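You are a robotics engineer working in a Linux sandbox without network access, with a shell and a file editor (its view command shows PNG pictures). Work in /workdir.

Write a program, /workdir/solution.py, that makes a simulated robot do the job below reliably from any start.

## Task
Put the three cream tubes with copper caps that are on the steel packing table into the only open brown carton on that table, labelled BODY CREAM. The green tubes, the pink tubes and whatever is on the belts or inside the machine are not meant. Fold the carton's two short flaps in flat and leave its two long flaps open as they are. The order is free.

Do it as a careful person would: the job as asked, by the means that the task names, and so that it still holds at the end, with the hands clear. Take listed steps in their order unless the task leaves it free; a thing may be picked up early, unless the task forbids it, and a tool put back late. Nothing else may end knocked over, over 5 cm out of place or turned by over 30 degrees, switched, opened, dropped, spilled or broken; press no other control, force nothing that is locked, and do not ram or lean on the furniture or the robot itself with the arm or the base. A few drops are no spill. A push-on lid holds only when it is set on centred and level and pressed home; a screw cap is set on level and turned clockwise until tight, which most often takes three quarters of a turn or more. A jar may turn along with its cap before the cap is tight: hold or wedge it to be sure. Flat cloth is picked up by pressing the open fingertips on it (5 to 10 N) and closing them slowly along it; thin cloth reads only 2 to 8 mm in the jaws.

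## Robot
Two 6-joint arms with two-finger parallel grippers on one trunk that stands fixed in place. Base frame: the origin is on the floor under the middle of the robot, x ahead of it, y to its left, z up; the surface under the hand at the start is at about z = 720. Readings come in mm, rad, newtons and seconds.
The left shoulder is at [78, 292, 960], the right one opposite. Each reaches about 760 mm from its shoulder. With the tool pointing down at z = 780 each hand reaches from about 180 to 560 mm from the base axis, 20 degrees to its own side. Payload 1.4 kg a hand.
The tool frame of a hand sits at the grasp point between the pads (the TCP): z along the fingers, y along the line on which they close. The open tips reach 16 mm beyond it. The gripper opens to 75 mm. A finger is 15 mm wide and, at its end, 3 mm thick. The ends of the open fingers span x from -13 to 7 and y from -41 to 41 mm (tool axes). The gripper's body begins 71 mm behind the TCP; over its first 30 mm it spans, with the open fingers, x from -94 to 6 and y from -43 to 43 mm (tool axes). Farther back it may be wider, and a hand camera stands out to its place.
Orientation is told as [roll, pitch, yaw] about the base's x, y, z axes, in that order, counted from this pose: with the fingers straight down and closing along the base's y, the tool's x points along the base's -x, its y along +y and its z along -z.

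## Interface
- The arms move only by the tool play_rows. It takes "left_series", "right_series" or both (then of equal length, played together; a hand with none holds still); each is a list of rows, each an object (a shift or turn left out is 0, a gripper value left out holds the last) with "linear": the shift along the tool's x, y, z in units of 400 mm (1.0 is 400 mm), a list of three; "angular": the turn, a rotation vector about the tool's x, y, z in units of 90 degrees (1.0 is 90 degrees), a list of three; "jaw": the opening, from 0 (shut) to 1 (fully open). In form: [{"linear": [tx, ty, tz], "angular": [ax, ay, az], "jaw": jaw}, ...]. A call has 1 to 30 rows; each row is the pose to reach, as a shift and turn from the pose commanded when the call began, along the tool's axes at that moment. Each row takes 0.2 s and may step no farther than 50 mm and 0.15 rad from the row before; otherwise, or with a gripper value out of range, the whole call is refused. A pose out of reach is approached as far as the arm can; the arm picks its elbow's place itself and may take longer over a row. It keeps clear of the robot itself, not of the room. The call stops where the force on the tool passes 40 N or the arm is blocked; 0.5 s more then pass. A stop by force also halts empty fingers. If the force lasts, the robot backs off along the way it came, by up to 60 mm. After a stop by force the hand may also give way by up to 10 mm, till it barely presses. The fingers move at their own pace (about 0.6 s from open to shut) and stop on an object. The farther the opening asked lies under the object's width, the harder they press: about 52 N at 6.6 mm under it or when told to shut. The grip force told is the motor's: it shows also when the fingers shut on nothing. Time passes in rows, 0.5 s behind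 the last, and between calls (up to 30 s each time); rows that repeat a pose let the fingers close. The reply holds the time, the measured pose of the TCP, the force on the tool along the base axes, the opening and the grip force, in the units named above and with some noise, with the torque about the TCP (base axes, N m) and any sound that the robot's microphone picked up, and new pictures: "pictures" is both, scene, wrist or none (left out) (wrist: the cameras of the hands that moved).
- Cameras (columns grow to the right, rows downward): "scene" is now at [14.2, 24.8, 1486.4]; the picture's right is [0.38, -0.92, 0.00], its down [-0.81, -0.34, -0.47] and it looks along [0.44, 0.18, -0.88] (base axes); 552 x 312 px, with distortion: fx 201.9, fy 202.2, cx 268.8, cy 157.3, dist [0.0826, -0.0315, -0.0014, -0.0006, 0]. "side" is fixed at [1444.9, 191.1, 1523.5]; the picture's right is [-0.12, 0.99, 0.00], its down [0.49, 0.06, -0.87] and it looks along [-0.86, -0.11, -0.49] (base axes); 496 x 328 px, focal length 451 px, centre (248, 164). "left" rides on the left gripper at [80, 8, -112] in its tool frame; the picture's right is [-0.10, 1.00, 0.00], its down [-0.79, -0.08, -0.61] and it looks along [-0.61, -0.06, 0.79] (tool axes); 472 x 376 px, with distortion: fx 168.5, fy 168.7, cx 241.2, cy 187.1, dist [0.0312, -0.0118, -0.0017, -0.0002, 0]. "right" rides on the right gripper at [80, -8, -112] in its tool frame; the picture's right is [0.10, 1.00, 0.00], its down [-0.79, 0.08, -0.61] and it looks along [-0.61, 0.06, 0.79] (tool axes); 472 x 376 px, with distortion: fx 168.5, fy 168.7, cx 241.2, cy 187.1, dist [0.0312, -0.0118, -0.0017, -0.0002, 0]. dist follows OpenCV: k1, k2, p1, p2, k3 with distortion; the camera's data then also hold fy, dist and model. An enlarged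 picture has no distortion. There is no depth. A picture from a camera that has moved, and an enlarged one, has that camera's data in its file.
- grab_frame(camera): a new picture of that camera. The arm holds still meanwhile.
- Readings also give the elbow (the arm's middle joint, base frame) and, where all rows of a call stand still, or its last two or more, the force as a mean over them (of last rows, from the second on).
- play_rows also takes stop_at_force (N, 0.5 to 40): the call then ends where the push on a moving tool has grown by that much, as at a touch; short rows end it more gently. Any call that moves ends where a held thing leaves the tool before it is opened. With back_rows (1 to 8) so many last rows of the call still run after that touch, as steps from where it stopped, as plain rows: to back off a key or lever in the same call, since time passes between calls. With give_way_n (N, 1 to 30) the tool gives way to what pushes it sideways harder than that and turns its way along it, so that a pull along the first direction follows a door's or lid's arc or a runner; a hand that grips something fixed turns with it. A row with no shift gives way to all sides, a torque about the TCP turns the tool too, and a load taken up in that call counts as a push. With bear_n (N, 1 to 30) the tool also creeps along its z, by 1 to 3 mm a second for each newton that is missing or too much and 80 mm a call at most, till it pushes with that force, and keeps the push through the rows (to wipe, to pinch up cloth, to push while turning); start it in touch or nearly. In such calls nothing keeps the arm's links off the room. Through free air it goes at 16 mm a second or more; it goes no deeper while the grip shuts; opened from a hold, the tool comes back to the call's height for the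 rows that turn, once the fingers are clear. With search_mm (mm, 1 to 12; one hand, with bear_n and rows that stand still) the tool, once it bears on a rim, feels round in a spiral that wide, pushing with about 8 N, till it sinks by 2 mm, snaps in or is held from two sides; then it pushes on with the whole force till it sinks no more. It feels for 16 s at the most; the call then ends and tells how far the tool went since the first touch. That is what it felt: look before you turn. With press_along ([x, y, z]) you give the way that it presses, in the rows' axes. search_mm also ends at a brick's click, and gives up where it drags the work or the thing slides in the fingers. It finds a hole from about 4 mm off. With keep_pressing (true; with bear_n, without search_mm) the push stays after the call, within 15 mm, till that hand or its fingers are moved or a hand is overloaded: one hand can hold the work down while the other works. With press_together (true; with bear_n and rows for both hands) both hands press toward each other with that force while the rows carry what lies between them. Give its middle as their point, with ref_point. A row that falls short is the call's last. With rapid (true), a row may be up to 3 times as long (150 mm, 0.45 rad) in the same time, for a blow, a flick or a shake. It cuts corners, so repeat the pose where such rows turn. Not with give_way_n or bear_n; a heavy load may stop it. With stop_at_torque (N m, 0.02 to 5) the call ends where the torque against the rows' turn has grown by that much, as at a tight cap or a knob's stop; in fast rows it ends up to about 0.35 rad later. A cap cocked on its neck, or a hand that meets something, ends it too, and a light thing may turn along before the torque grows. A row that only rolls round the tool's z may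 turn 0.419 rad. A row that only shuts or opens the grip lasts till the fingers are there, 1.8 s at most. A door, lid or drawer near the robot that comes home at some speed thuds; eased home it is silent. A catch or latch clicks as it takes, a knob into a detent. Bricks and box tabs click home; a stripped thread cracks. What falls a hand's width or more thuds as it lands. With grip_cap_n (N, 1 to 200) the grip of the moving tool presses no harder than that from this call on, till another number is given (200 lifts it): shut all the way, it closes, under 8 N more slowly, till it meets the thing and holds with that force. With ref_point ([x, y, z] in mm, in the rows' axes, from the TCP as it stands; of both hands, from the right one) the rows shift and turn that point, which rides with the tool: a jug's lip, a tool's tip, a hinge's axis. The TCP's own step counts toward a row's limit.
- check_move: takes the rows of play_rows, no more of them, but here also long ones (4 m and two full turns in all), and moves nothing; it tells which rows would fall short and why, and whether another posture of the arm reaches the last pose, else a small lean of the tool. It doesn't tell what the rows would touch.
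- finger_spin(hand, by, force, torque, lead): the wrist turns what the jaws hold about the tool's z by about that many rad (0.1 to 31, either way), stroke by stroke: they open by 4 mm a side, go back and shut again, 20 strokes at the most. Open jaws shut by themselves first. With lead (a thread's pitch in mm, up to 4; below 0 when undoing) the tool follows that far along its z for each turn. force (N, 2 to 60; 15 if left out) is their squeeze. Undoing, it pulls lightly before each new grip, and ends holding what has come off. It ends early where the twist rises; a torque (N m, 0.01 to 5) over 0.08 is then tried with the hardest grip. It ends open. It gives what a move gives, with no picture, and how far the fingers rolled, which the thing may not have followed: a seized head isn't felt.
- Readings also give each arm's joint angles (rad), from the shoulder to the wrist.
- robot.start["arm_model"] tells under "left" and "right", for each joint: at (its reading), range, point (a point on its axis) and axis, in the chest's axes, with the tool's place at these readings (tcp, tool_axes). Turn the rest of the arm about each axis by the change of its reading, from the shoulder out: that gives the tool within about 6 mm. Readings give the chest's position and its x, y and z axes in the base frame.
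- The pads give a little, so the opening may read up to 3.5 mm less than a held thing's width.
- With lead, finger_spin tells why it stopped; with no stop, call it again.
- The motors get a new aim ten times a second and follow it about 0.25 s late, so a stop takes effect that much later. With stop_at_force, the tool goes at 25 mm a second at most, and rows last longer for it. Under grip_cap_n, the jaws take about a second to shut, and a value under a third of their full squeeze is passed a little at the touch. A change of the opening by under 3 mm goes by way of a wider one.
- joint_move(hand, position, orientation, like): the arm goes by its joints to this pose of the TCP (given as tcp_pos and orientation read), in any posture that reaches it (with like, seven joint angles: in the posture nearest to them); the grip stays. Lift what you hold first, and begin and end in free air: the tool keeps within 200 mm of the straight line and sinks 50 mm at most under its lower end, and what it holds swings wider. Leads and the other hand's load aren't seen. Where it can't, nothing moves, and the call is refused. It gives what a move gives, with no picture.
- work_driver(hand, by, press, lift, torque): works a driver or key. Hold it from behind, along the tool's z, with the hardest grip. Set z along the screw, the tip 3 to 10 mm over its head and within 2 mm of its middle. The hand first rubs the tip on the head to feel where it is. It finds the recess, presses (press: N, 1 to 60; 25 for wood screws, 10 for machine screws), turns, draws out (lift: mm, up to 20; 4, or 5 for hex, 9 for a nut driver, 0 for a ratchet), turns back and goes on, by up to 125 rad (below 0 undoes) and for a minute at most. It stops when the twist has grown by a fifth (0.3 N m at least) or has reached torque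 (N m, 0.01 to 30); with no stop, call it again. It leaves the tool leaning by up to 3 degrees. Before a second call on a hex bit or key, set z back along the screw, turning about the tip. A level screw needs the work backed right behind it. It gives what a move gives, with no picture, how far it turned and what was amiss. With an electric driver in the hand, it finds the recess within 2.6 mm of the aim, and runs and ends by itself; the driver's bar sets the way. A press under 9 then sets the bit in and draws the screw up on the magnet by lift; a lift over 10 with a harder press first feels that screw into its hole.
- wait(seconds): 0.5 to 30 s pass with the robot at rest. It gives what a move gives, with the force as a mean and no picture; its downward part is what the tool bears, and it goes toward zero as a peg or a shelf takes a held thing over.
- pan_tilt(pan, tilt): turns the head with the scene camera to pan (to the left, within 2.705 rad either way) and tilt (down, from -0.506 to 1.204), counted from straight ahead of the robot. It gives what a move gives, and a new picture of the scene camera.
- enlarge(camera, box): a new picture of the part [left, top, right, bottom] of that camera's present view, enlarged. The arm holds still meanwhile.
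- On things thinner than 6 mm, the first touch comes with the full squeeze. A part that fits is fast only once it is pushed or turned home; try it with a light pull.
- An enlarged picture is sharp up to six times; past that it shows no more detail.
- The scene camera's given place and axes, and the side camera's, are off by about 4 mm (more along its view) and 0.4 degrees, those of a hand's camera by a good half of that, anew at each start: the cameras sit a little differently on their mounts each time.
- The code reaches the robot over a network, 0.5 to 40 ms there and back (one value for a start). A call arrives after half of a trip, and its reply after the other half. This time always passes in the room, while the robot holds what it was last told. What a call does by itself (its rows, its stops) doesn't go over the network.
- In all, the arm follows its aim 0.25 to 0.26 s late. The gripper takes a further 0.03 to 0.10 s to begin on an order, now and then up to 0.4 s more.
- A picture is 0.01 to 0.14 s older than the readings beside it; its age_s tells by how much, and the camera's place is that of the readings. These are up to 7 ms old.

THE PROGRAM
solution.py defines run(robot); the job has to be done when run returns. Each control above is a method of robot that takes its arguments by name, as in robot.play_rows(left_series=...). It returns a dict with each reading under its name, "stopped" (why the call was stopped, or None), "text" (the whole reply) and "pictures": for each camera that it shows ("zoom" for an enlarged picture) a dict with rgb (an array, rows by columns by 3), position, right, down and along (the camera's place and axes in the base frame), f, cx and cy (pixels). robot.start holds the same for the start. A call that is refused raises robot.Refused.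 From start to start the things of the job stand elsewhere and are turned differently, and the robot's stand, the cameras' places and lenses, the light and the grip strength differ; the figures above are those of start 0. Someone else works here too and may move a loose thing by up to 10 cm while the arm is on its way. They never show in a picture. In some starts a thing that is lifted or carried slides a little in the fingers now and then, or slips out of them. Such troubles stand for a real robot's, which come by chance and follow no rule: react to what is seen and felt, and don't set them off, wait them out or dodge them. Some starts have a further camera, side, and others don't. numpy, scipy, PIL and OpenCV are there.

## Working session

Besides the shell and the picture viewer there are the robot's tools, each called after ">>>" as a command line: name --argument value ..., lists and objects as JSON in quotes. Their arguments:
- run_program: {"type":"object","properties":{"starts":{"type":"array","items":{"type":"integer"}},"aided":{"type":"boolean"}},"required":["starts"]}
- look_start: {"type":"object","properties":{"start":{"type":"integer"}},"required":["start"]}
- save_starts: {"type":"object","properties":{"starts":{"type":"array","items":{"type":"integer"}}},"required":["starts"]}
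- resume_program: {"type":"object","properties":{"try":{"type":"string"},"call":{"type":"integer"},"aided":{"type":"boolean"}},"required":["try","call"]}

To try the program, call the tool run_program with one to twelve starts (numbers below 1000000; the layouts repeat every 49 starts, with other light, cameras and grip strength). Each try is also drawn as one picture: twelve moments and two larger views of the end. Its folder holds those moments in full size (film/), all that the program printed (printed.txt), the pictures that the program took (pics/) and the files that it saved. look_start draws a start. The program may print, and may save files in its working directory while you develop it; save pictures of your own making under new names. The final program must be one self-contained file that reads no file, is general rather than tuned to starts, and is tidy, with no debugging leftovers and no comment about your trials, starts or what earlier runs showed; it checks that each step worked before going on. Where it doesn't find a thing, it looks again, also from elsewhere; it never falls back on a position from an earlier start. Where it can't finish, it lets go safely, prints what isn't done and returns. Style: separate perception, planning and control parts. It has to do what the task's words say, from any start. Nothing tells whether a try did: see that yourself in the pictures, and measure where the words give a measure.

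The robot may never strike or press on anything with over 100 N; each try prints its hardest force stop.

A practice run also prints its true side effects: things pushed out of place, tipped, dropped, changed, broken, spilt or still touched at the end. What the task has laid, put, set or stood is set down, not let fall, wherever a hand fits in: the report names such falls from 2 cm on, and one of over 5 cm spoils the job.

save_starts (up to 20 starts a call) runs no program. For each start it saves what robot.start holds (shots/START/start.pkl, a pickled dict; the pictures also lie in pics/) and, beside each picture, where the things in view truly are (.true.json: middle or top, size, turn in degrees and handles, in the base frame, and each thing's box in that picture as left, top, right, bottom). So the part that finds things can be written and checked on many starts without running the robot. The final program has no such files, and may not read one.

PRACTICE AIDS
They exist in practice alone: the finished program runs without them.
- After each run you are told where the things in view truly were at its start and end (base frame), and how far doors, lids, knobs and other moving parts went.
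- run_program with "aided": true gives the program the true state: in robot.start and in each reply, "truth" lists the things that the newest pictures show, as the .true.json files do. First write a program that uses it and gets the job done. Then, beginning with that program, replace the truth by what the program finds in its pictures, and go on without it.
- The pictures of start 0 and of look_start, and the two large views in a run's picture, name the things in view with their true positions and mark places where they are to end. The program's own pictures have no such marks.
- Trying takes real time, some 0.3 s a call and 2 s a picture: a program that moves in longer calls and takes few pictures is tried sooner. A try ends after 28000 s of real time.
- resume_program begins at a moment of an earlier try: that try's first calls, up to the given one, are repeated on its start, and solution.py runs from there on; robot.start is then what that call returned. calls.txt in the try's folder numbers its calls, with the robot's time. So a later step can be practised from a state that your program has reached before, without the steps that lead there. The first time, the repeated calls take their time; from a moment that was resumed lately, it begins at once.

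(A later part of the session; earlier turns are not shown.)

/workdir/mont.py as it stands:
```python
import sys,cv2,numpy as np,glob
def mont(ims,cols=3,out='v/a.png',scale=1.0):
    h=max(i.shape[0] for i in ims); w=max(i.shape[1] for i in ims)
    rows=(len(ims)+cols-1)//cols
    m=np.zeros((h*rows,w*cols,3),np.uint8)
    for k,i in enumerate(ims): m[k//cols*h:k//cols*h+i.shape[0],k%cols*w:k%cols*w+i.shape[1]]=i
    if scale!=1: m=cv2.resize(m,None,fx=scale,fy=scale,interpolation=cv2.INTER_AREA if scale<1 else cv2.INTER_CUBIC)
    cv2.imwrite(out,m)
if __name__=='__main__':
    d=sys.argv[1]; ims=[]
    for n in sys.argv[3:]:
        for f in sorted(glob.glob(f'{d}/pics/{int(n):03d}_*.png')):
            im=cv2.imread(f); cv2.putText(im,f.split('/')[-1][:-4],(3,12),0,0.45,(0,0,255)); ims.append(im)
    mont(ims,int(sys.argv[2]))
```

```bash
cd /workdir && cat src/30_planning.py
```

```text
# ======================================================================================
# Planning: reach, clearance and the paths for picking, placing and folding
# ======================================================================================

class Kinematics:
    """Closed-form kinematics of one arm: a yaw, three parallel pitch joints and a two-axis wrist."""

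    STRETCH_MARGIN, JOINT_MARGIN = 10.0, 0.07
    KNUCKLE = np.array([(94, 30, 0), (94, 21, 21), (94, 21, -21), (94, 0, 30), (94, 0, -30), (65, 30, 0)], float)

    def __init__(self, model, chest):
        used = [i for i, (low, high) in enumerate(model["range"]) if high > low]
        point, axis = np.array(model["point"])[used] + chest, unit(np.array(model["axis"])[used])
        self.low, self.high = np.array(model["range"])[used].T
        tool = Pose(np.array(model["tcp"]) + chest, np.array(model["tool_axes"]).T)
        wrist = point[5] + axis[5] * dot(point[4] - point[5], axis[5])
        self.wrist = tool.inward(wrist[None])[0]
        self.base = vector(point[0, 0], point[0, 1], point[1, 2])
        out = unit((wrist - self.base) * [1, 1, 0])
        side = np.cross(UP, out)
        chain = np.vstack([point[1:4], wrist]) - self.base
        self.shoulder = chain[0] @ out
        self.upper, self.fore, self.link = np.hypot(np.diff(chain @ out), np.diff(chain[:, 2]))
        knuckle = np.cross(tool.R[:, 2], side)
        self.sign = np.sign(dot(axis, np.array([UP, -side, -side, -side, knuckle, tool.R[:, 2]])))
        self.zero = np.array(model["at"])[used] - self.sign * self._solve(tool)[0]

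    def covers(self, point):
        return np.linalg.norm((point - self.base)[:2]) < 740

    def _solve(self, tool):
        wrist = tool.p + tool.R @ self.wrist - self.base
        azimuth = np.arctan2(wrist[..., 1], wrist[..., 0])
        out = vector(np.cos(azimuth), np.sin(azimuth), 0)
        side, along = np.cross(UP, out), tool.R[..., 2]
        link = np.arctan2(dot(along, out), -along[..., 2]) - np.pi / 2
        r = dot(wrist, out) - self.shoulder - self.link * np.cos(link)
        z = wrist[..., 2] - self.link * np.sin(link)
        span = np.hypot(r, z)
        bend = np.arccos(np.clip((span ** 2 - self.upper ** 2 - self.fore ** 2) / (2 * self.upper * self.fore), -1, 1))
        upper = np.arctan2(z, r) + np.arctan2(self.fore * np.sin(bend), self.upper + self.fore * np.cos(bend))
        knuckle = unit(np.cross(along, side))
        roll = np.arctan2(dot(tool.R[..., 1], knuckle), -dot(tool.R[..., 0], knuckle))
        swing = np.arcsin(np.clip(dot(along, side), -1, 1))
        return np.stack([azimuth, upper, -bend, link - upper + bend, swing, roll], axis=-1), span, knuckle

    def joints(self, tool):
        middle = (self.low + self.high) / 2
        return middle + wrap(self.zero + self.sign * self._solve(tool)[0] - middle)

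    def tool(self, joints):
        azimuth, upper, bend, link, swing, roll = np.moveaxis((joints - self.zero) * self.sign, -1, 0)
        pitch = np.cumsum([upper, bend, link], axis=0)
        lengths = np.array([self.upper, self.fore, self.link])
        r, z = self.shoulder + np.tensordot(lengths, np.cos(pitch), 1), np.tensordot(lengths, np.sin(pitch), 1)
        R = about("z", azimuth) @ about("y", -pitch[2] - np.pi / 2) @ about("x", swing) @ TOOL_DOWN @ about("z", roll)
        return Pose(self.base + vector(r * np.cos(azimuth), r * np.sin(azimuth), z) - R @ self.wrist, R)

    def shortfall(self, tool, spare=0.0):
        """By how much (mm) each pose overstretches the arm or passes a joint's end."""
        joints, room = self.joints(tool), self.JOINT_MARGIN
        stretch = self._solve(tool)[1] + self.STRETCH_MARGIN + spare - (self.upper + self.fore)
        ends = 2 * LEVER * np.maximum(self.low + room - joints, joints - self.high + room)
        return excess(np.concatenate([stretch[..., None], ends], axis=-1))

    def knuckle_points(self, tool):
        """The lower rim of the motor that stands out from the wrist, away from the shoulder."""
        knuckle, along = self._solve(tool)[2], tool.R[..., 2]
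        frame = Pose(tool.p + tool.R @ self.wrist, np.stack([knuckle, along, np.cross(knuckle, along)], axis=-1))
        return frame.outward(self.KNUCKLE)


@dataclass
class Scene:
    """What is known of the table: the carton and the tubes that are still out."""

    carton: Carton
    loose: list


@dataclass
class Grasp:
    """A way to take a tube: where along it, with the camera toward its cap or flipped, and how tilted."""

    flipped: bool
    place: float
    pitch: float
    tilt: float

    PAD = np.array([-2.0, 0.0, 4.0])  # where the tube's axis passes between the fingers
    OPENING, RELEASE = 60.0, 53.0

    def tool(self, tube):
        R = (about("z", tube.heading()) @ about("x", self.tilt) @ about("y", self.pitch)
             @ about("z", np.pi * self.flipped) @ np.diag([1.0, -1.0, -1.0]))
        return Pose(tube.p + np.multiply.outer(self.place, tube.R[:, 0]) - R @ self.PAD, R)


@dataclass(frozen=True)
class Slot:
    """A place in the carton: so far beside its middle and so far above its floor."""

    lane: float
    lift: float


SLOTS = (Slot(-34.0, 0.0), Slot(34.0, 0.0), Slot(0.0, 16.0))  # the last tube lies in the groove of the first two


@dataclass
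class Transfer:
    """A plan for one tube: the grasp, the slot, and the end of the carton that the cap will face."""

    cost: float
    tube: Pose
    grasp: Grasp
    slot: Slot
    cap_end: int


@dataclass
class Swing:
    """A plan to push one flap: the hand's orientation at some of its angles, and the place along its edge."""

    cost: float
    side: int
    way: int
    angles: np.ndarray
    orientations: np.ndarray
    offset: float

    def orientation(self, angle):
        index = np.interp(self.way * angle, self.way * self.angles, np.arange(len(self.angles)))
        low = min(int(index), len(self.angles) - 2)
        turn = turn_of(self.orientations[low + 1] @ self.orientations[low].T)
        return rotation((index - low) * turn) @ self.orientations[low]


class Planner:
    """Plans for one arm. Poses are true ones; bias tells how far they lie from the arm's readings."""

    SAFE_Z = 915.0  # above flaps and everything else that stands on the table
    ENTRY_HEIGHT, HOVER_HEIGHT = 125.0, 195.0
    DECK_FRONT, DECK_TOP, FOOT_RADIUS = 174.0, 886.0, 90.0
    BACK_OFF = (0.0, 38.0, 95.0)
    TUBE_SURFACE = Tube.surface()

    def __init__(self, kinematics, bias, scene):
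        self.kinematics, self.bias, self.scene, self.carton = kinematics, bias, scene, scene.carton

    # ---- terms that all plans share

    def _reach(self, tool, spare=0.0):
        return 3 * self.kinematics.shortfall(tool.moved(-self.bias), spare)

    def _hand(self, tool, opening):
        return np.concatenate([tool.outward(Hand.outline(opening)), self.kinematics.knuckle_points(tool)], axis=-2)

    def _crowding(self, points, gap, sides=range(4)):
        """How far the points come within gap of the carton, or too near the robot's deck and the arm's foot."""
        deck = np.minimum(self.DECK_FRONT - points[..., 0], self.DECK_TOP - points[..., 2])
        foot = self.FOOT_RADIUS - np.linalg.norm((points - self.kinematics.base)[..., :2], axis=-1)
        return flat(4 * excess(np.maximum(deck, foot)),
                    *(excess(gap - self.carton.side_distance(side, points)) for side in sides if self.carton))

    def _other_tubes(self, points, gap, tube=None):
        others = [other for other in self.scene.loose if tube is None or np.linalg.norm(other.p - tube.p) > 20]
        return flat(points[..., :0], *(excess(gap - Tube.distance(other, points)) for other in others))

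    # ---- travel

    def route(self, start, goal, opening, hold=None):
        """Poses from start to goal that keep above the things on the table."""
        ends = Pose.stack([start, goal]).moved(-self.bias)
        first, last = self.kinematics.joints(ends)
        share = np.array([0.03, 0.25, 0.5, 0.75, 0.97])[:, None]
        guess = self.kinematics.tool(first + share * (last - first)).moved(self.bias)

        def outline(tool):
            hand = self._hand(tool, opening)
            return hand if hold is None else np.concatenate([hand, (tool @ hold).outward(self.TUBE_SURFACE)], -2)

        guess = guess.shifted(np.outer(excess(self.SAFE_Z - outline(guess)[..., 2].min(-1)), UP))

        def residuals(x):
            keys = guess.moved(x.reshape(len(x), -1, 6))
            chain = Pose.stack([start] + [keys[:, i] for i in range(len(guess))] + [goal], axis=1)
            between = chain[:, :-1].toward(chain[:, 1:], 0.5)
            return flat(self._reach(keys), self._reach(between), 0.05 * x,
                        0.4 * self._crowding(outline(keys), 22), 0.4 * self._crowding(outline(between), 18),
                        0.5 * excess(self.SAFE_Z - 45 - outline(keys[:, 1:-1])[..., 2].min(-1)))

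        keys = guess.moved(minimise(residuals, np.zeros(6 * len(guess)), 15)[0].reshape(-1, 6))
        return [keys[i] for i in range(len(keys))] + [goal]

    def lookout(self, point):
        """A pose in free air from which the hand's camera sees a point on the table clear of the fingers."""
        way = point - self.kinematics.base
        guess = Pose(vector(point[0], point[1], self.SAFE_Z + 60), about("z", np.arctan2(way[1], way[0])) @ TOOL_DOWN)

        def residuals(x):
            tool = guess.moved(x)
            sight = tool.inward(point[None])[:, 0] - Hand.CAMERA
            return flat(self._reach(tool), excess(self.SAFE_Z - self._hand(tool, Hand.FULL_OPENING)[..., 2]), 0.1 * x,
                        0.5 * (sight[:, :2] - np.outer(sight[:, 2], [-0.25, 0.0])))

        return guess.moved(minimise(residuals, np.zeros(6))[0])

    # ---- picking

    def _approach_guess(self, tool):
        """The grasp and the two poses before it, from which the camera looks at the tube."""
        back = unit(UP - tool.R[..., 2])
        return Pose.stack([tool.shifted(distance * back) for distance in self.BACK_OFF], axis=tool.p.ndim - 1)

    def _grasp_terms(self, tube, flipped, x):
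        tool = Grasp(flipped, x[:, 0], x[:, 1] / LEVER, x[:, 2] / LEVER).tool(tube)
        approach = self._approach_guess(tool)[:, :2]
        hand = self._hand(approach, Grasp.OPENING)
        return tool, flat(self._reach(approach), self._crowding(hand, 14), self._other_tubes(hand, 4, tube),
                          0.5 * excess(TABLE_Z - 2 - hand[..., 2]), 0.08 * (x[:, 0] - 30), excess(x[:, 0] - 42),
                          excess(-15 - x[:, 0]), 0.05 * x[:, 1], 0.08 * x[:, 2], excess(np.abs(x[:, 2]) - 50))

    def approach(self, tube, grasp):
        """Tool poses for the far look, the near look and the grasp."""
        guess = self._approach_guess(grasp.tool(tube))

        def poses(x):
            return guess.moved(np.concatenate([np.zeros((len(x), 6)), x], axis=1).reshape(len(x), 3, 6))

        def residuals(x):
            keys = poses(x)[:, 1:]
            hand = self._hand(keys, Grasp.OPENING)
            lifted = (keys @ (guess[0].inverse() @ tube)).outward(self.TUBE_SURFACE)
            return flat(self._reach(keys), self._crowding(hand, 18), 0.5 * self._crowding(lifted, 12),
                        x * np.repeat([0.6, 0.2, 0.15, 0.1], 3))

        keys = poses(minimise(residuals, np.zeros(12), 15)[0][None])[0]
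        return keys[2], keys[1], keys[0]

    # ---- placing

    def _descent_guess(self, slot, cap_end, heights):
        rest = self.carton.pose @ Tube.lying(0.0, slot.lane, np.pi * cap_end, Carton.FLOOR)
        return rest.shifted(np.outer([slot.lift, *heights], UP))

    def _descent_terms(self, guess, hold, x):
        """Terms for the tube's poses from its place on the carton's floor upward."""
        x = x.reshape(len(x), -1, 6)
        keys = guess.moved(x)
        chain = Pose.stack([keys[:, 0]] + [pose for i in range(1, len(guess)) for pose in (
            keys[:, i - 1].toward(keys[:, i], 1 / 3), keys[:, i - 1].toward(keys[:, i], 2 / 3), keys[:, i])], axis=1)
        tool = chain @ hold.inverse()
        hand, tube = self._hand(tool, Grasp.RELEASE), chain.outward(self.TUBE_SURFACE)
        gap = np.interp(tube[..., 2], [Carton.RIM_Z, Carton.RIM_Z + 40], [7, 16])
        drop, sideways = x[:, 0, 2], x[:, 0, :3] @ self.carton.pose.R[:, 1]
        return flat(self._reach(tool), 0.8 * self._crowding(hand, 9), 0.6 * self._crowding(tube, gap),
                    excess(Carton.FLOOR_Z - tube[:, 0, :, 2]), excess(Carton.FLOOR_Z - hand[:, 0, :, 2]),
                    0.25 * drop, 0.6 * excess(drop - 10), 0.5 * x[:, 1:, 2], 0.09 * sideways,
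                    0.03 * x[:, :, 3:], 0.04 * np.diff(x, axis=1))

    def _transfer(self, tube, slot, flipped, cap_end, pitch):
        """Chooses the grasp together with the way into the carton that it leaves."""
        guess = self._descent_guess(slot, cap_end, [self.ENTRY_HEIGHT])

        def residuals(x):
            tool, terms = self._grasp_terms(tube, flipped, x[:, :3])
            hold = Pose.stack([tool.inverse() @ tube], axis=1)
            return flat(terms, self._descent_terms(guess, hold, x[:, 3:]))

        x, cost = minimise(residuals, np.r_[5.0 if flipped else 35.0, LEVER * pitch, np.zeros(13)])
        return Transfer(cost, tube, Grasp(flipped, x[0], x[1] / LEVER, x[2] / LEVER), slot, cap_end)

    def transfer(self, tube, slot):
        """The cheapest way found to bring a tube into a slot."""
        plans = [self._transfer(tube, slot, flipped, cap_end, 0.0) for flipped in (False, True) for cap_end in (0, 1)]
        plans.sort(key=lambda plan: plan.cost)
        if plans[0].cost > 25:
            plans += [self._transfer(tube, slot, plan.grasp.flipped, plan.cap_end, pitch)
                      for plan in plans[:2] for pitch in (-0.35, 0.35)]
        return min(plans, key=lambda plan: plan.cost)

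    def descent(self, hold, slot, cap_end):
        """Cost and tool poses for a held tube: above the flaps, just above the rim, and set down."""
        guess = self._descent_guess(slot, cap_end, [self.ENTRY_HEIGHT, self.HOVER_HEIGHT])
        x, cost = minimise(lambda x: self._descent_terms(guess, hold, x), np.zeros(18), 60)
        tool = guess.moved(x.reshape(3, 6)) @ hold.inverse()
        return cost, tool[2], tool[1], tool[0]

    def set_down(self, hold, origin):
        """Tool poses high over and on a free spot of the table, near where the held tube came from."""
        def poses(x):
            tube = Tube.lying(origin.p[0] + x[:, 0], origin.p[1] + x[:, 1], origin.heading() + x[:, 2] / LEVER)
            return Pose.stack([tube.shifted(height * UP) for height in (100.0, 0.0)], axis=1)

        def residuals(x):
            tool = poses(x) @ hold.inverse()
            points = np.concatenate([self._hand(tool, Grasp.RELEASE), poses(x).outward(self.TUBE_SURFACE)], axis=-2)
            return flat(self._reach(tool), self._crowding(points, 25), self._other_tubes(points, 25), 0.2 * x)

        tool = poses(minimise(residuals, np.zeros(3))[0][None])[0] @ hold.inverse()
        return tool[0], tool[1]

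    # ---- flaps

    FINGER_EDGES = np.array([[0, 0.2, -1], [0, -0.2, -1], [-0.95, 0.2, -1], [-0.95, -0.2, -1]])
    FINGERTIP = np.array([[x, y, 16.0] for x in (-4, 8) for y in (-3, 3)])

    def flap_contact(self, side, way, angle, R, offset):
        """The tool pose in which the shut fingers push a flap that stands at this angle.

        way is +1 to fold it in and -1 to open it. The fingertip lies on the flap's face where it can; else
        the finger's flank lies across the free edge. Also returns the angle by which the tip then stands
        off the face, and the direction that leads out of the contact."""
        frame = self.carton.flap_frame(side, angle)
        face, hinge, edge = way * frame.R[..., 0], frame.R[..., 1], frame.R[..., 2]
        flanks = self.FINGER_EDGES @ np.swapaxes(R, -1, -2)
        stand_off = excess(np.arctan2(-dot(flanks, face[..., None, :]), dot(flanks, edge[..., None, :])).max(-1))
        sine, cosine = np.sin(stand_off)[..., None], np.cos(stand_off)[..., None]
        overlap = 16 + 12 * sine ** 2
        touch = (frame.p + np.asarray(offset)[..., None] * hinge + (Carton.FLAP - overlap * cosine) * edge
                 + (Carton.BOARD / 2 + overlap * sine) * face)
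        normal = cosine * face + sine * edge
        corners = (self.FINGERTIP - Hand.TIP) @ np.swapaxes(R, -1, -2)
        middle = touch - dot(corners, normal[..., None, :]).min(-1)[..., None] * normal
        return Pose(middle - R @ Hand.TIP, R), stand_off, normal

    @staticmethod
    def _lead_in(contact, normal):
        """The poses before a first contact: fingers drawn back, then beside the flap."""
        beside = contact.shifted(14 * normal)
        return beside.shifted(-40 * contact.R[..., 2]), beside

    def _swing(self, side, way, angles, guess, offset, stiffness):
        """Improves on the guessed orientations of the hand; stiffness holds the first of them near its guess."""
        frames = self.carton.flap_frame(side, angles)
        others = [other for other in range(4) if other != side]

        def orientations(x):
            return rotation(x[:, 1:].reshape(len(x), -1, 3) / LEVER) @ guess

        def residuals(x):
            R = orientations(x)
            tool, stand_off, normal = self.flap_contact(side, way, angles, R, x[:, :1])
            poses = Pose.stack([*self._lead_in(tool[:, 0], normal[:, 0]), *(tool[:, i] for i in range(len(angles))),
                                tool[:, -1].shifted(30 * normal[:, -1])], axis=1)
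            hand = self._hand(poses, 0.0)
            far = np.linalg.norm(hand - poses.p[..., None, :], axis=-1) > 40
            on_flap = np.abs(frames.inward(hand[:, 2:-1]) - [0, 0, Carton.FLAP / 2])
            plate = np.linalg.norm(excess(on_flap - [0, Carton.HALF_FLAP[side], Carton.FLAP / 2]), axis=-1)
            wall = self.carton.side_distance(side, hand, np.pi)
            return flat(0.6 * self._reach(poses), 0.12 * self._reach(tool[:, -1], 16.0),
                        0.6 * self._crowding(hand, 18, others), self._other_tubes(hand, 15),
                        0.6 * excess(12 - plate) * far[:, 2:-1], 0.6 * excess(12 - wall), 3 * stand_off,
                        15 * excess(stand_off - np.radians(45)), 0.05 * x[:, 0], excess(np.abs(x[:, 0]) - 38),
                        7 * np.diff(R, axis=1), 0.01 * x[:, 1:], stiffness * x[:, 1:4], 5 * R[:, -1, :2, 2])

        x, cost = minimise(residuals, np.r_[offset, np.zeros(3 * len(angles))])
        return Swing(cost, side, way, angles, orientations(x[None])[0], x[0])

    def _swing_angles(self, side, target):
        now = self.carton.flaps[side]
        return np.linspace(now, target, int(abs(target - now) / np.radians(25)) + 2)

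    def swing(self, side, target):
        """The cheapest way found to push a flap to the target angle."""
        angles = self._swing_angles(side, target)
        to_edge = self.carton.flap_frame(side, angles[0]).outward(Carton.FLAP * UP[None])[0] - self.kinematics.base
        azimuth, lean = np.arctan2(to_edge[1], to_edge[0]), np.interp(np.hypot(*to_edge[:2]), [400, 660], [0.1, 0.7])
        guesses = about("z", azimuth) @ about("y", -lean) @ about("z", np.array([-1.4, 0.0, 1.4])) @ TOOL_DOWN
        return min((self._swing(side, 1 if target > angles[0] else -1, angles, guess, 0.0, 0.0) for guess in guesses),
                   key=lambda plan: plan.cost)

    def adapt_swing(self, swing):
        """The same swing for the present bias of the hand and angle of the flap."""
        angles = self._swing_angles(swing.side, swing.angles[-1])
        guess = np.array([swing.orientation(angle) for angle in angles])
        return self._swing(swing.side, swing.way, angles, guess, swing.offset, 0.1)

    def swing_contact(self, swing, angle):
        """The tool pose of a planned swing at any flap angle, and the direction out of the contact."""
        tool, _, normal = self.flap_contact(swing.side, swing.way, angle, swing.orientation(angle), swing.offset)
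        return tool, normal

    def swing_path(self, swing, first, last):
        angles = np.linspace(first, last, int(abs(last - first) / 0.14) + 2)
        return [self.swing_contact(swing, angle)[0] for angle in angles]

    def swing_lead_in(self, swing):
        return self._lead_in(*self.swing_contact(swing, self.carton.flaps[swing.side]))


def plan_packing(arms, scene, slots):
    """The cost of packing the loose tubes into the free slots, and the arm and transfer to begin with."""
    tubes = scene.loose[:len(slots)]
    table = {(i, slot): min(((arm.planner(scene).transfer(tube, slot), arm) for arm in arms
                             if arm.kinematics.covers(tube.p)), key=lambda pair: pair[0].cost)
             for i, tube in enumerate(tubes) for slot in slots}
    lowest = sorted(slot.lift for slot in slots)[:len(tubes)]
    choices = [[table[pair] for pair in enumerate(order)] for order in permutations(slots, len(tubes))
               if sorted(slot.lift for slot in order) == lowest]
    best = min(choices, key=lambda choice: sum(plan.cost for plan, _ in choice))
    transfer, arm = min(best, key=lambda pair: (pair[0].slot.lift, -pair[0].cost))
    return sum(plan.cost for plan, _ in best), arm, transfer


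def plan_swing(arms, scene, side, target):
    return min(((arm.planner(scene).swing(side, target), arm) for arm in arms), key=lambda pair: pair[0].cost)
```

```bash
cd /workdir && cat src/40_control.py src/50_job.py
```

```text
# ======================================================================================
# Control: the arms
# ======================================================================================

class Setback(Exception):
    """A step did not go as planned; the job looks at the table again and goes on from what it sees."""


class Arm:
    """Moves one arm along true poses, given the bias of its readings that the hand camera has found."""

    FAST, SLOW, TURN_PER_ROW, MAX_ROWS = 32.0, 12.0, 0.12, 30
    ARM_LENGTH = 400.0
    GRIP_FORCE, TUBE_WIDTHS = 48.0, (30.0, 56.0)

    def __init__(self, robot, side):
        self.robot, self.side, self.reply = robot, side, robot.start
        self.kinematics = Kinematics(robot.start["arm_model"][side], np.array(robot.start["chest position"]))
        self.bias = np.zeros(6)
        self.hold = None  # the pose of the held tube in the tool frame
        self.way_out = []  # the poses that lead from among the things back into free air
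        self.command = self.reading()
        outward = 1.0 if side == "left" else -1.0
        self.parking = Pose([200.0, 520.0 * outward, 1020.0], about("z", 0.9 * outward) @ TOOL_DOWN)

    def reading(self):
        angles = self.reply[self.side + "_orientation"]
        return Pose(self.reply[self.side + "_tcp_pos"], Rotation.from_euler("xyz", angles).as_matrix() @ TOOL_DOWN)

    def where(self):
        return self.reading().moved(self.bias)

    def lag(self):
        """How far the command lies ahead of the soft arm."""
        return self.reading().step_to(self.command)

    def opening(self):
        return self.reply[self.side + "_opening"]

    def planner(self, scene):
        return Planner(self.kinematics, self.bias, scene)

    def grips_tube(self):
        return self.TUBE_WIDTHS[0] < self.opening() < self.TUBE_WIDTHS[1] and self.reply[self.side + "_grip_force"] > 8

    def view(self):
        picture = self.robot.grab_frame(camera=self.side)["pictures"][self.side]
        view = View(picture, self.reading(), self.bias)
        view.hide_hand(self.opening())
        return view

    def _play(self, commands, opening=None, **options):
        for first in range(0, len(commands), self.MAX_ROWS):
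            batch, rows = commands[first:first + self.MAX_ROWS], []
            for command in batch:
                step = self.command.inverse() @ command
                rows.append({"linear": (step.p / 400).tolist(), "angular": (turn_of(step.R) / (np.pi / 2)).tolist()})
                if opening is not None:
                    rows[-1]["jaw"] = opening / Hand.FULL_OPENING
            self.reply = self.robot.play_rows(**{self.side + "_series": rows}, **options)
            fell_short = "out of reach" in self.reply["text"]
            self.command = self.reading() if self.reply["stopped"] or fell_short else batch[-1]
            if self.hold is not None and not self.grips_tube():
                self.hold = None
                raise Setback(f"the tube slipped out of the {self.side} hand")
            if self.reply["stopped"]:
                raise Setback(f"the {self.side} arm stopped: {self.reply['stopped']}")
            if fell_short and np.linalg.norm(self.command.p - commands[-1].p) > 15:
                raise Setback(f"the {self.side} arm could not reach a pose")

    def move(self, poses, speed=FAST, lag=0.0, opening=None):
        """Goes through the poses in straight lines, the command running ahead by lag.

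        It slows down where the shoulder has far to turn, as the joints would get out of step there."""
        commands = [self.command]
        for pose in poses:
            start, goal = commands[-1], pose.moved(lag - self.bias)
            step, swing = start.step_to(goal), np.ptp(self.kinematics.joints(Pose.stack([start, goal]))[:, :2], axis=0)
            rows = max(max(np.linalg.norm(step[:3]), self.ARM_LENGTH * swing.max()) / speed,
                       np.linalg.norm(step[3:]) / LEVER / self.TURN_PER_ROW)
            commands += [start.toward(goal, share) for share in np.linspace(0, 1, int(rows) + 2)[1:]]
        self._play(commands[1:], opening)

    def settle_on(self, pose, tolerance=3.0):
        """Makes up for the friction that has kept the arm short of a pose."""
        if np.linalg.norm(self.where().p - pose.p) > tolerance:
            self.move([pose], self.SLOW, np.clip(self.lag(), -10, 10))

    def lower(self, start, goal, beyond, lag):
        """Goes down from start to a little beyond goal in steps; stops where it trails by more than its free lag."""
        length = np.linalg.norm(goal.p - start.p)
        for left in np.r_[np.arange(length - 20, 44, -20), np.arange(32, -beyond - 1, -8)]:
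            self.move([goal.toward(start, left / length)], self.SLOW, lag)
            if self.lag()[2] < min(lag[2], 0) - 6:
                return

    def travel(self, scene, goal, opening=None):
        width = max(self.opening(), opening or 0.0)
        self.move(self.planner(scene).route(self.where(), goal, width, self.hold), opening=opening)

    def set_jaws(self, opening):
        self._play([self.command], opening, grip_cap_n=self.GRIP_FORCE)

    def let_go(self):
        self.hold = None
        self.set_jaws(min(self.opening() + 11, Hand.FULL_OPENING))

    def withdraw(self):
        """Leaves by the way that it came, from where it has got to."""
        way_out, self.way_out = self.way_out, []
        ahead = [pose for pose in way_out[:-1] if pose.p[2] > self.where().p[2] + 5] + way_out[-1:]
        if ahead:
            self.move(ahead, 1.5 * self.SLOW)

    def park(self, scene):
        """Goes out of the head camera's view; the closing joint move renews the known command."""
        self.withdraw()
        if np.linalg.norm(self.reading().p - self.parking.p) < 25:
            return
        self.travel(scene, self.parking.moved(self.bias))
        angles = Rotation.from_matrix(self.parking.R @ TOOL_DOWN).as_euler("xyz")
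        self.reply = self.robot.joint_move(hand=self.side, position=self.parking.p.tolist(), orientation=angles.tolist(),
                                           like=list(self.reply[self.side + "_joint angles"]))
        self.command, self.bias = self.parking, np.zeros(6)
# ======================================================================================
# The job: look, choose a step, do it, check it
# ======================================================================================

class Job:
    """Looks at the table before every step, so that it can go on from whatever has happened."""

    MAX_STEPS, MAX_TRIES = 30, 4
    FLAT, SPREAD = np.radians(90.0), np.radians(-80.0)
    ON_TARGET, FLAT_ENOUGH, STILL_OPEN = np.radians(2.0), np.radians(6.0), np.radians(9.0)
    FIRST_LOOK, NEXT_LOOK = np.array([6.0, 6, 6, 5.5, 5.5, 5.5]), np.full(6, 3.0)  # how unsure the hand's pose is
    EASY, HOPELESS = 70.0, 450.0  # the costs of plans that keep clear of everything, and of plans that do not fit

    def __init__(self, robot):
        self.head = Head(robot)
        self.arms = [Arm(robot, side) for side in ("left", "right")]
        self.scene = Scene(None, [])
        self.filled = []  # the slots that hold a tube
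        self.carried = None  # the transfer under way
        self.open_flaps = None  # the flaps' angles as they were found
        self.tries = Counter()
        self.pick_spots = []  # where a tube has been reached for

    def free_slots(self):
        return [slot for slot in SLOTS if slot not in self.filled]

    def carrier(self):
        return next((arm for arm in self.arms if arm.hold is not None), None)

    def tubes_on_table(self):
        return len(self.free_slots()) - bool(self.carrier())

    def worth_trying(self, point):
        tried = sum(np.linalg.norm(spot - point) < 15 for spot in self.pick_spots)
        return tried < self.MAX_TRIES and any(arm.kinematics.covers(point) for arm in self.arms)

    def may_try(self, what, limit=MAX_TRIES):
        self.tries[what] += 1
        return self.tries[what] <= limit

    # ---- looking

    def survey(self):
        """Finds the carton and the loose tubes with the head camera, turning it if any of them is missing."""
        for arm in self.arms:
            arm.park(self.scene)
        carton, loose = None, []
        for area in Head.AREAS:
            view = self.head.table_view(area)
            carton = carton or self.head.locate_carton(view, self.scene.carton)
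            loose = distinct(loose + find_tubes(view, carton, self.worth_trying))
            if carton and len(loose) >= self.tubes_on_table():
                break
        if not carton:
            raise Setback("the open carton is not to be seen")
        self.scene = Scene(carton, loose)
        if self.open_flaps is None:
            self.open_flaps = carton.flaps
        while self.filled and len(loose) > self.tubes_on_table():
            self.filled.pop()

    def search(self):
        """Looks beside, behind and into the carton with the hands' cameras for a tube that the head misses."""
        middle = self.scene.carton.pose.p
        nearer = min(self.arms, key=lambda arm: np.linalg.norm(arm.kinematics.base - middle))
        for arm, offset in ((nearer, [0, 0, 0]), (self.arms[0], [60, 250, 0]), (self.arms[1], [60, -250, 0])):
            arm.travel(self.scene, arm.planner(self.scene).lookout(middle + offset), Hand.FULL_OPENING)
            view = self.aim_at_carton(arm, self.FIRST_LOOK)
            self.scene.loose = find_tubes(view, self.scene.carton, self.worth_trying)
            if not self.scene.loose and not any(offset):
                if carton_filling(view, self.scene.carton) > 0.3 * len(self.filled) + 0.1:
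                    self.filled.append(self.carried.slot if self.carried else self.free_slots()[0])
                    return
            arm.park(self.scene)
            if self.scene.loose:
                return

    @staticmethod
    def adopt(arm, view, fit, what):
        """Takes over the hand's bias from a fit, unless the thing has been moved."""
        if fit.support < 0.55 or fit.count < 20 or np.linalg.norm(fit.x[:3]) > 22:
            raise Setback(f"{what} is not where it was")
        arm.bias = view.bias = arm.bias + fit.x[:6]

    def aim_at_tube(self, arm, tube, spread):
        view = arm.view()
        tube, fit = fit_lying_tube(view, tube, self.scene.carton, spread, 1.5, 36)
        self.adopt(arm, view, fit, "the tube")
        return tube

    def aim_at_carton(self, arm, spread, flaps=()):
        """Corrects the hand's bias by the carton, and measures the held tube and the flaps that may have moved."""
        view, carton, loose = arm.view(), self.scene.carton, np.isin(range(4), flaps)
        if arm.hold is not None:
            self.measure_hold(arm, view)
            view.hide_held(arm.hold)
        found, fit = fit_carton(view, carton, spread, 0.3, np.where(loose, 0.14, 0.03), 36, flaps)
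        self.adopt(arm, view, fit, "the carton")
        self.scene.carton = Carton(carton.x, carton.y, carton.heading, np.where(loose, found.flaps, carton.flaps))
        return view

    @staticmethod
    def measure_hold(arm, view):
        hold, fit = fit_held_tube(view, arm.hold)
        if fit.support < 0.5:
            raise Setback("the tube has shifted in the fingers")
        arm.hold = hold

    # ---- tubes

    def pick(self, arm, plan):
        tube = plan.tube
        self.pick_spots.append(tube.p)
        far, _, _ = arm.planner(self.scene).approach(tube, plan.grasp)
        arm.travel(self.scene, far, Grasp.OPENING)
        tube = self.aim_at_tube(arm, tube, self.FIRST_LOOK)
        far, near, _ = arm.planner(self.scene).approach(tube, plan.grasp)
        arm.way_out = [far]
        arm.move([near], Arm.SLOW)
        tube = self.aim_at_tube(arm, tube, self.NEXT_LOOK)
        far, near, grip = arm.planner(self.scene).approach(tube, plan.grasp)
        arm.way_out, lag = [near, far], arm.lag()
        arm.move([near, grip], Arm.SLOW, lag)
        arm.settle_on(grip)
        arm.set_jaws(0.0)
        if not arm.grips_tube():
            arm.set_jaws(Grasp.OPENING)
            raise Setback("the fingers missed the tube")
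        arm.hold, self.carried = arm.where().inverse() @ tube, plan
        self.scene.loose.remove(plan.tube)
        arm.withdraw()
        self.measure_hold(arm, arm.view())

    def place(self, arm):
        slot, cap_end = self.carried.slot, self.carried.cap_end

        def poses():
            return arm.planner(self.scene).descent(arm.hold, slot, cap_end)[1:]

        arm.travel(self.scene, poses()[0])
        self.aim_at_carton(arm, self.FIRST_LOOK)
        hover, entry, _ = poses()
        arm.way_out = [hover]
        arm.move([hover.toward(entry, 0.3), entry], Arm.SLOW)
        self.aim_at_carton(arm, self.NEXT_LOOK)
        hover, entry, rest = poses()
        arm.way_out = [rest.toward(entry, 0.3), entry, hover]
        arm.lower(entry, rest, slot.lift + 8, arm.lag())
        height = (arm.where() @ arm.hold).p[2] - Carton.FLOOR_Z - Tube.REST_HEIGHT
        if height > 26 + 16 * len(self.filled):
            raise Setback("the tube did not get down into the carton")
        arm.let_go()
        arm.withdraw()
        if carton_filling(self.aim_at_carton(arm, self.NEXT_LOOK, Carton.LONG_SIDES), self.scene.carton) > 0.06:
            self.filled.append(slot)
            self.carried = None

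    def put_back(self, arm):
        high, rest = arm.planner(self.scene).set_down(arm.hold, self.carried.tube)
        arm.travel(self.scene, high)
        arm.way_out = [high]
        arm.lower(high, rest, 16, arm.lag())
        arm.let_go()
        arm.withdraw()
        self.carried = None

    def go_on_carrying(self, arm):
        """Finds a new way into the carton for a tube that is still held, or lays it down to be gripped anew."""
        self.measure_hold(arm, arm.view())
        planner, lift = arm.planner(self.scene), min(slot.lift for slot in self.free_slots())
        ways = [(planner.descent(arm.hold, slot, cap_end)[0], slot, cap_end)
                for slot in self.free_slots() if slot.lift == lift for cap_end in (0, 1)]
        cost, self.carried.slot, self.carried.cap_end = min(ways, key=lambda way: way[0])
        if cost < 2 * self.EASY and self.may_try(("carry", id(self.carried)), 1):
            self.place(arm)
        else:
            self.put_back(arm)

    def pack_next(self):
        """Packs one tube, or first spreads a short flap wider if that makes room for the hand's camera."""
        cost, arm, plan = plan_packing(self.arms, self.scene, self.free_slots())
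        for side in Carton.SHORT_SIDES:
            if cost > self.EASY and self.scene.carton.flaps[side] > self.SPREAD + 0.3 and self.tries["spread", side] < 2:
                roomier = Scene(self.scene.carton.with_flap(side, self.SPREAD), self.scene.loose)
                if plan_packing(self.arms, roomier, self.free_slots())[0] < 0.7 * cost:
                    self.tries["spread", side] += 1
                    return self.swing(side, self.SPREAD)
        self.pick(arm, plan)
        self.place(arm)

    # ---- flaps

    def swing(self, side, target):
        """Pushes a flap round its hinge with the shut fingers, in ever smaller steps."""
        plan, arm = plan_swing(self.arms, self.scene, side, target)
        if plan.cost > self.HOPELESS:
            raise Setback("no hand gets at the flap")
        arm.set_jaws(0.0)
        arm.travel(self.scene, arm.planner(self.scene).swing_lead_in(plan)[0])
        self.aim_at_carton(arm, self.FIRST_LOOK, [side])
        if self.left_to_swing(plan) < self.ON_TARGET:
            return
        plan = arm.planner(self.scene).adapt_swing(plan)
        back, beside = arm.planner(self.scene).swing_lead_in(plan)
        arm.way_out = [back]
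        arm.move([back, beside], Arm.SLOW)
        self.aim_at_carton(arm, self.NEXT_LOOK, [side])
        for count in range(8):
            if self.left_to_swing(plan) < self.ON_TARGET or not self.push_flap(arm, plan, touching=count > 0):
                break
            self.aim_at_carton(arm, self.NEXT_LOOK, [side])
        arm.withdraw()

    def left_to_swing(self, plan):
        return plan.way * (plan.angles[-1] - self.scene.carton.flaps[plan.side])

    def push_flap(self, arm, plan, touching):
        """One step of a swing. The last ones start from where the fingers are, by the flap's measured angle.

        Does nothing and returns False if the fingers are already farther on than that angle allows."""
        planner, now, left = arm.planner(self.scene), self.scene.carton.flaps[plan.side], self.left_to_swing(plan)
        goal = now + plan.way * (min(left - 0.3, 1.0) if left > 0.5 else left - 0.1 if left > 0.2 else left)
        path, lag = planner.swing_path(plan, now, goal), 0.0
        contact, normal = planner.swing_contact(plan, goal)
        if touching and left <= 0.5:
            slack = path[0].step_to(arm.where())
            if np.linalg.norm(slack[:3]) > 18 or slack[:3] @ normal < -6:
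                return False
            lag = slack + arm.lag()
        arm.way_out = [contact.shifted(30 * normal), contact.shifted(30 * normal + 25 * UP)]
        arm.move(path[1:] if touching else path, Arm.SLOW, lag)
        self.scene.carton = self.scene.carton.with_flap(plan.side, goal)
        return True

    def flaps_amiss(self):
        """The flaps that do not stand as they should in the end, with the angles that they should have."""
        flaps = self.scene.carton.flaps
        return ([(side, self.open_flaps[side]) for side in Carton.LONG_SIDES
                 if abs(flaps[side] - self.open_flaps[side]) > self.STILL_OPEN]
                + [(side, self.FLAT) for side in Carton.SHORT_SIDES if abs(flaps[side] - self.FLAT) > self.FLAT_ENOUGH])

    # ---- the whole

    def step(self):
        """Does the next thing that the table calls for; False when nothing is left to try."""
        self.survey()
        if self.carrier():
            self.go_on_carrying(self.carrier())
            return True
        if self.free_slots() and not self.scene.loose and self.may_try(("search", len(self.filled)), 2):
            self.search()
            if not self.scene.loose:
                return True
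        amiss = [(side, angle) for side, angle in self.flaps_amiss() if self.tries["flap", side] < self.MAX_TRIES]
        amiss = [(side, angle) for side, angle in amiss if side >= 2 or not self.scene.loose]
        if amiss:
            side, angle = min(amiss, key=lambda flap: (flap[0] < 2, plan_swing(self.arms, self.scene, *flap)[0].cost))
            self.tries["flap", side] += 1
            self.swing(side, angle)
        elif self.scene.loose:
            self.pack_next()
        else:
            return False
        return True

    def work(self):
        for _ in range(self.MAX_STEPS):
            try:
                if not self.step():
                    break
            except (Setback, self.head.robot.Refused) as setback:
                print(f"Looking again: {setback}")

    def finish(self):
        """Lays down what is still held and takes the hands clear."""
        for arm in self.arms:
            try:
                if arm.hold is not None:
                    self.put_back(arm)
                arm.park(self.scene)
            except (Setback, self.head.robot.Refused) as setback:
                print(f"The {arm.side} hand may not be clear: {setback}")

    def report(self):
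        undone = [f"{len(self.free_slots())} of the tubes are not known to be in the carton"] * bool(self.free_slots())
        if not self.scene.carton:
            undone.append("the open carton was not found")
        else:
            undone += [f"a {'short' if side < 2 else 'long'} flap stands at {np.degrees(self.scene.carton.flaps[side]):.0f}"
                       f" instead of {np.degrees(angle):.0f} degrees" for side, angle in self.flaps_amiss()]
        print("Not done: " + "; ".join(undone) if undone else "Done: three tubes packed and both short flaps folded in.")


def run(robot):
    job = Job(robot)
    job.work()
    job.finish()
    job.report()
```

```bash
cd /workdir && cat dev_log.py build.py tr.sh logs.py && ls runs | tail -20 && cat runs/019_start86/printed.txt
```

```text
import pickle,time,sys,traceback
LOG=[]; MOVES=[]; TAG=['']
np.set_printoptions(precision=1,suppress=True,linewidth=200)
def _things(r,name): return [t for t in r.get('truth',[]) if name in t['name']]
_play=Arm._play
def _play2(self,commands,opening=None,**o):
    before=self.command
    try: _play(self,commands,opening,**o)
    finally:
        MOVES.append((self.side,[(c.p,c.R) for c in [before]+commands],{k:v for k,v in self.reply.items() if k not in('pictures','truth')}))
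        extra=[l for l in self.reply['text'].split('\n') if 'heard' in l or 'reach' in l]
        print(f"      {sys._getframe(2).f_code.co_name} {self.side} t={self.reply['clock']} p={self.where().p} lag={self.lag()[:3]} o={self.opening()} {self.reply['stopped'] or ''} {extra or ''}")
Arm._play=_play2
class Spy:
    def __init__(self,robot): self._r=robot; self.job=None
    def __getattr__(self,n):
        f=getattr(self._r,n)
        if n not in('grab_frame','enlarge','pan_tilt'): return f
        def g(**k):
            r=f(**k); arm=[a for a in self.job.arms if a.side==k.get('camera')]; arm=arm[0] if arm else None
            names=[x.name for x in traceback.extract_stack()[-6:-1]]
            c=self.job.scene.carton
            LOG.append(dict(tag='/'.join(x for x in names if x not in('step','work','run','w','view','_zoom','<module>','_run')),pic=list(r['pictures'].values())[0],truth=r.get('truth',[]),side=arm.side if arm else None,
              tool=(arm.reading().p,arm.reading().R) if arm else None,opening=arm.opening() if arm else None,bias=arm.bias if arm else None,
              hold=(arm.hold.p,arm.hold.R) if arm and arm.hold is not None else None,carton=(c.x,c.y,c.heading,c.flaps) if c else None))
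            if r.get('truth') and (arm or 'measure' in LOG[-1]['tag']):
                print('         TRUE',[(t['name'][:5],t['now']) for t in _things(r,'carton flap')],[t['centre'] for t in _things(r,'cardboard')+_things(r,'body cream')])
            return r
        return g
def _wrap(owner,name,fmt):
    f=getattr(owner,name) if owner else globals()[name]
    def w(*a,**k):
        t=time.process_time(); r=f(*a,**k); s=fmt(r,*a)
        if s: print(s,f'({time.process_time()-t:.1f}s)' if time.process_time()-t>1 else '')
        return r
    if owner: setattr(owner,name,w)
    else: globals()[name]=w
_wrap(None,'fit_carton',lambda r,*a: f"   #{len(LOG)-1} carton {r[0].pose.p[:2]} {np.degrees(r[0].heading):.1f} flaps {np.degrees(r[0].flaps)} +-{np.degrees(r[1].error[9:11])} bias {a[0].bias+r[1].x[:6]} sup {r[1].support:.2f}/{r[1].count}")
_wrap(None,'fit_lying_tube',lambda r,*a: f"   #{len(LOG)-1} tube {r[0].p[:2]} {np.degrees(r[0].heading()):.1f} bias {a[0].bias+r[1].x[:6]} sup {r[1].support:.2f}/{r[1].count}")
_wrap(None,'fit_held_tube',lambda r,*a: f"   #{len(LOG)-1} held d={r[1].x[6:]} tip {r[0].inward(Hand.TIP[None])[0]} sup {r[1].support:.2f}/{r[1].count}")
_wrap(None,'carton_filling',lambda r,*a: f"   filling {r:.2f}")
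_wrap(None,'plan_packing',lambda r,*a: f"PLAN total {r[0]:.0f} flaps {np.degrees(a[1].carton.flaps[:2])} {r[1].side} cost {r[2].cost:.0f} tube {r[2].tube.p[:2]} flip {r[2].grasp.flipped} place {r[2].grasp.place:.0f} pitch {np.degrees(r[2].grasp.pitch):.0f} tilt {np.degrees(r[2].grasp.tilt):.0f} {r[2].slot} end {r[2].cap_end}")
_wrap(None,'plan_swing',lambda r,*a: f"SWINGPLAN side {a[2]} to {np.degrees(a[3]):.0f} {r[1].side} cost {r[0].cost:.0f}")
_wrap(Planner,'adapt_swing',lambda r,*a: f"   adapted cost {r.cost:.0f}")
_wrap(Job,'push_flap',lambda r,*a: '' if r else '   PUSH REFUSED')
_wrap(Planner,'descent',lambda r,*a: f"   descent cost {r[0]:.0f} rest {a[0].carton.pose.inward((r[3]@a[1]).p[None])[0]}")
_wrap(Job,'survey',lambda r,j: f"SURVEY carton {j.scene.carton.pose.p[:2]} {np.degrees(j.scene.carton.heading):.1f} flaps {np.degrees(j.scene.carton.flaps)} loose {[t.p[:2].round().tolist() for t in j.scene.loose]} filled {len(j.filled)}")
_wrap(Arm,'lower',lambda r,a,*b: f"   lowered: tube at {(a.where()@a.hold).p}")
_init=Job.__init__
def _init2(self,robot): robot.job=self; _init(self,robot)
Job.__init__=_init2
_run=run
def run(robot):
    out=sys.stdout; f=open('trace.txt','w'); keep=[]
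    class T:
        def write(self,s):
            f.write(s)
            if s.startswith(('Looking','Done','Not done','The ')): keep.append(s)
        def flush(self): f.flush()
    sys.stdout=T()
    try: _run(Spy(robot))
    finally:
        sys.stdout=out; f.close(); print('\n'.join(keep)); pickle.dump((LOG,MOVES),open('log.pkl','wb'))
import glob,sys
def source():
    return '\n\n'.join(open(f).read().rstrip('\n')+'\n' for f in sorted(glob.glob('/workdir/src/*.py')))
if __name__=='__main__':
    s=source()
    open('/workdir/core.py','w').write(s)
    if len(sys.argv)>1:
        if sys.argv[1]!='final': s+='\n\n'+open(sys.argv[1]).read()
        open('/workdir/solution.py','w').write(s)
#!/bin/bash
# tr.sh run from to : condensed trace between two clock values
awk -v a=$2 -v b=$3 '{ if (match($0,/ t=[0-9.]+/)) t=substr($0,RSTART+3,RLENGTH-3)+0; if (t>=a && t<=b) print }' runs/$1/trace.txt | grep -v "sup 0.[0-3].*(0\|^      lower" | sed -E "s/\('(left |right|front|back )', ([-0-9.]+)\)/\1\2/g; s/\.0([],])/\1/g; s/  +/ /g; s/bias \[0\. 0\. 0\. 0\. 0\. 0\.\]//" | cut -c1-${4:-190}
import pickle,numpy as np,cv2
from mont import mont
def log(run): return pickle.load(open(f'/workdir/runs/{run}/log.pkl','rb'))[0]
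def moves(run): return pickle.load(open(f'/workdir/runs/{run}/log.pkl','rb'))[1]
def show(run,idx,cols=4,crop=None,scale=1.0):
    L=log(run); ims=[]
    for i in idx:
        im=np.array(L[i]['pic']['rgb'])[...,::-1].copy()
        if crop: im=im[crop[1]:crop[3],crop[0]:crop[2]].copy()
        cv2.putText(im,f"{i} {L[i]['tag']}",(3,12),0,0.45,(0,0,255)); ims.append(im)
    mont(ims,cols,scale=scale)
015_start12
015_start26
015_start45
015_start48
015_start6
016_start0
017_start0
018_start49
018_start62
018_start65
018_start75
018_start78
018_start94
019_start56
019_start64
019_start65
019_start68
019_start73
019_start86
019_start89
Looking again: the tube is not where it was
Looking again: the tube is not where it was
Looking again: the tube is not where it was
Looking again: the tube is not where it was
Not done: 1 of the tubes are not known to be in the carton
```

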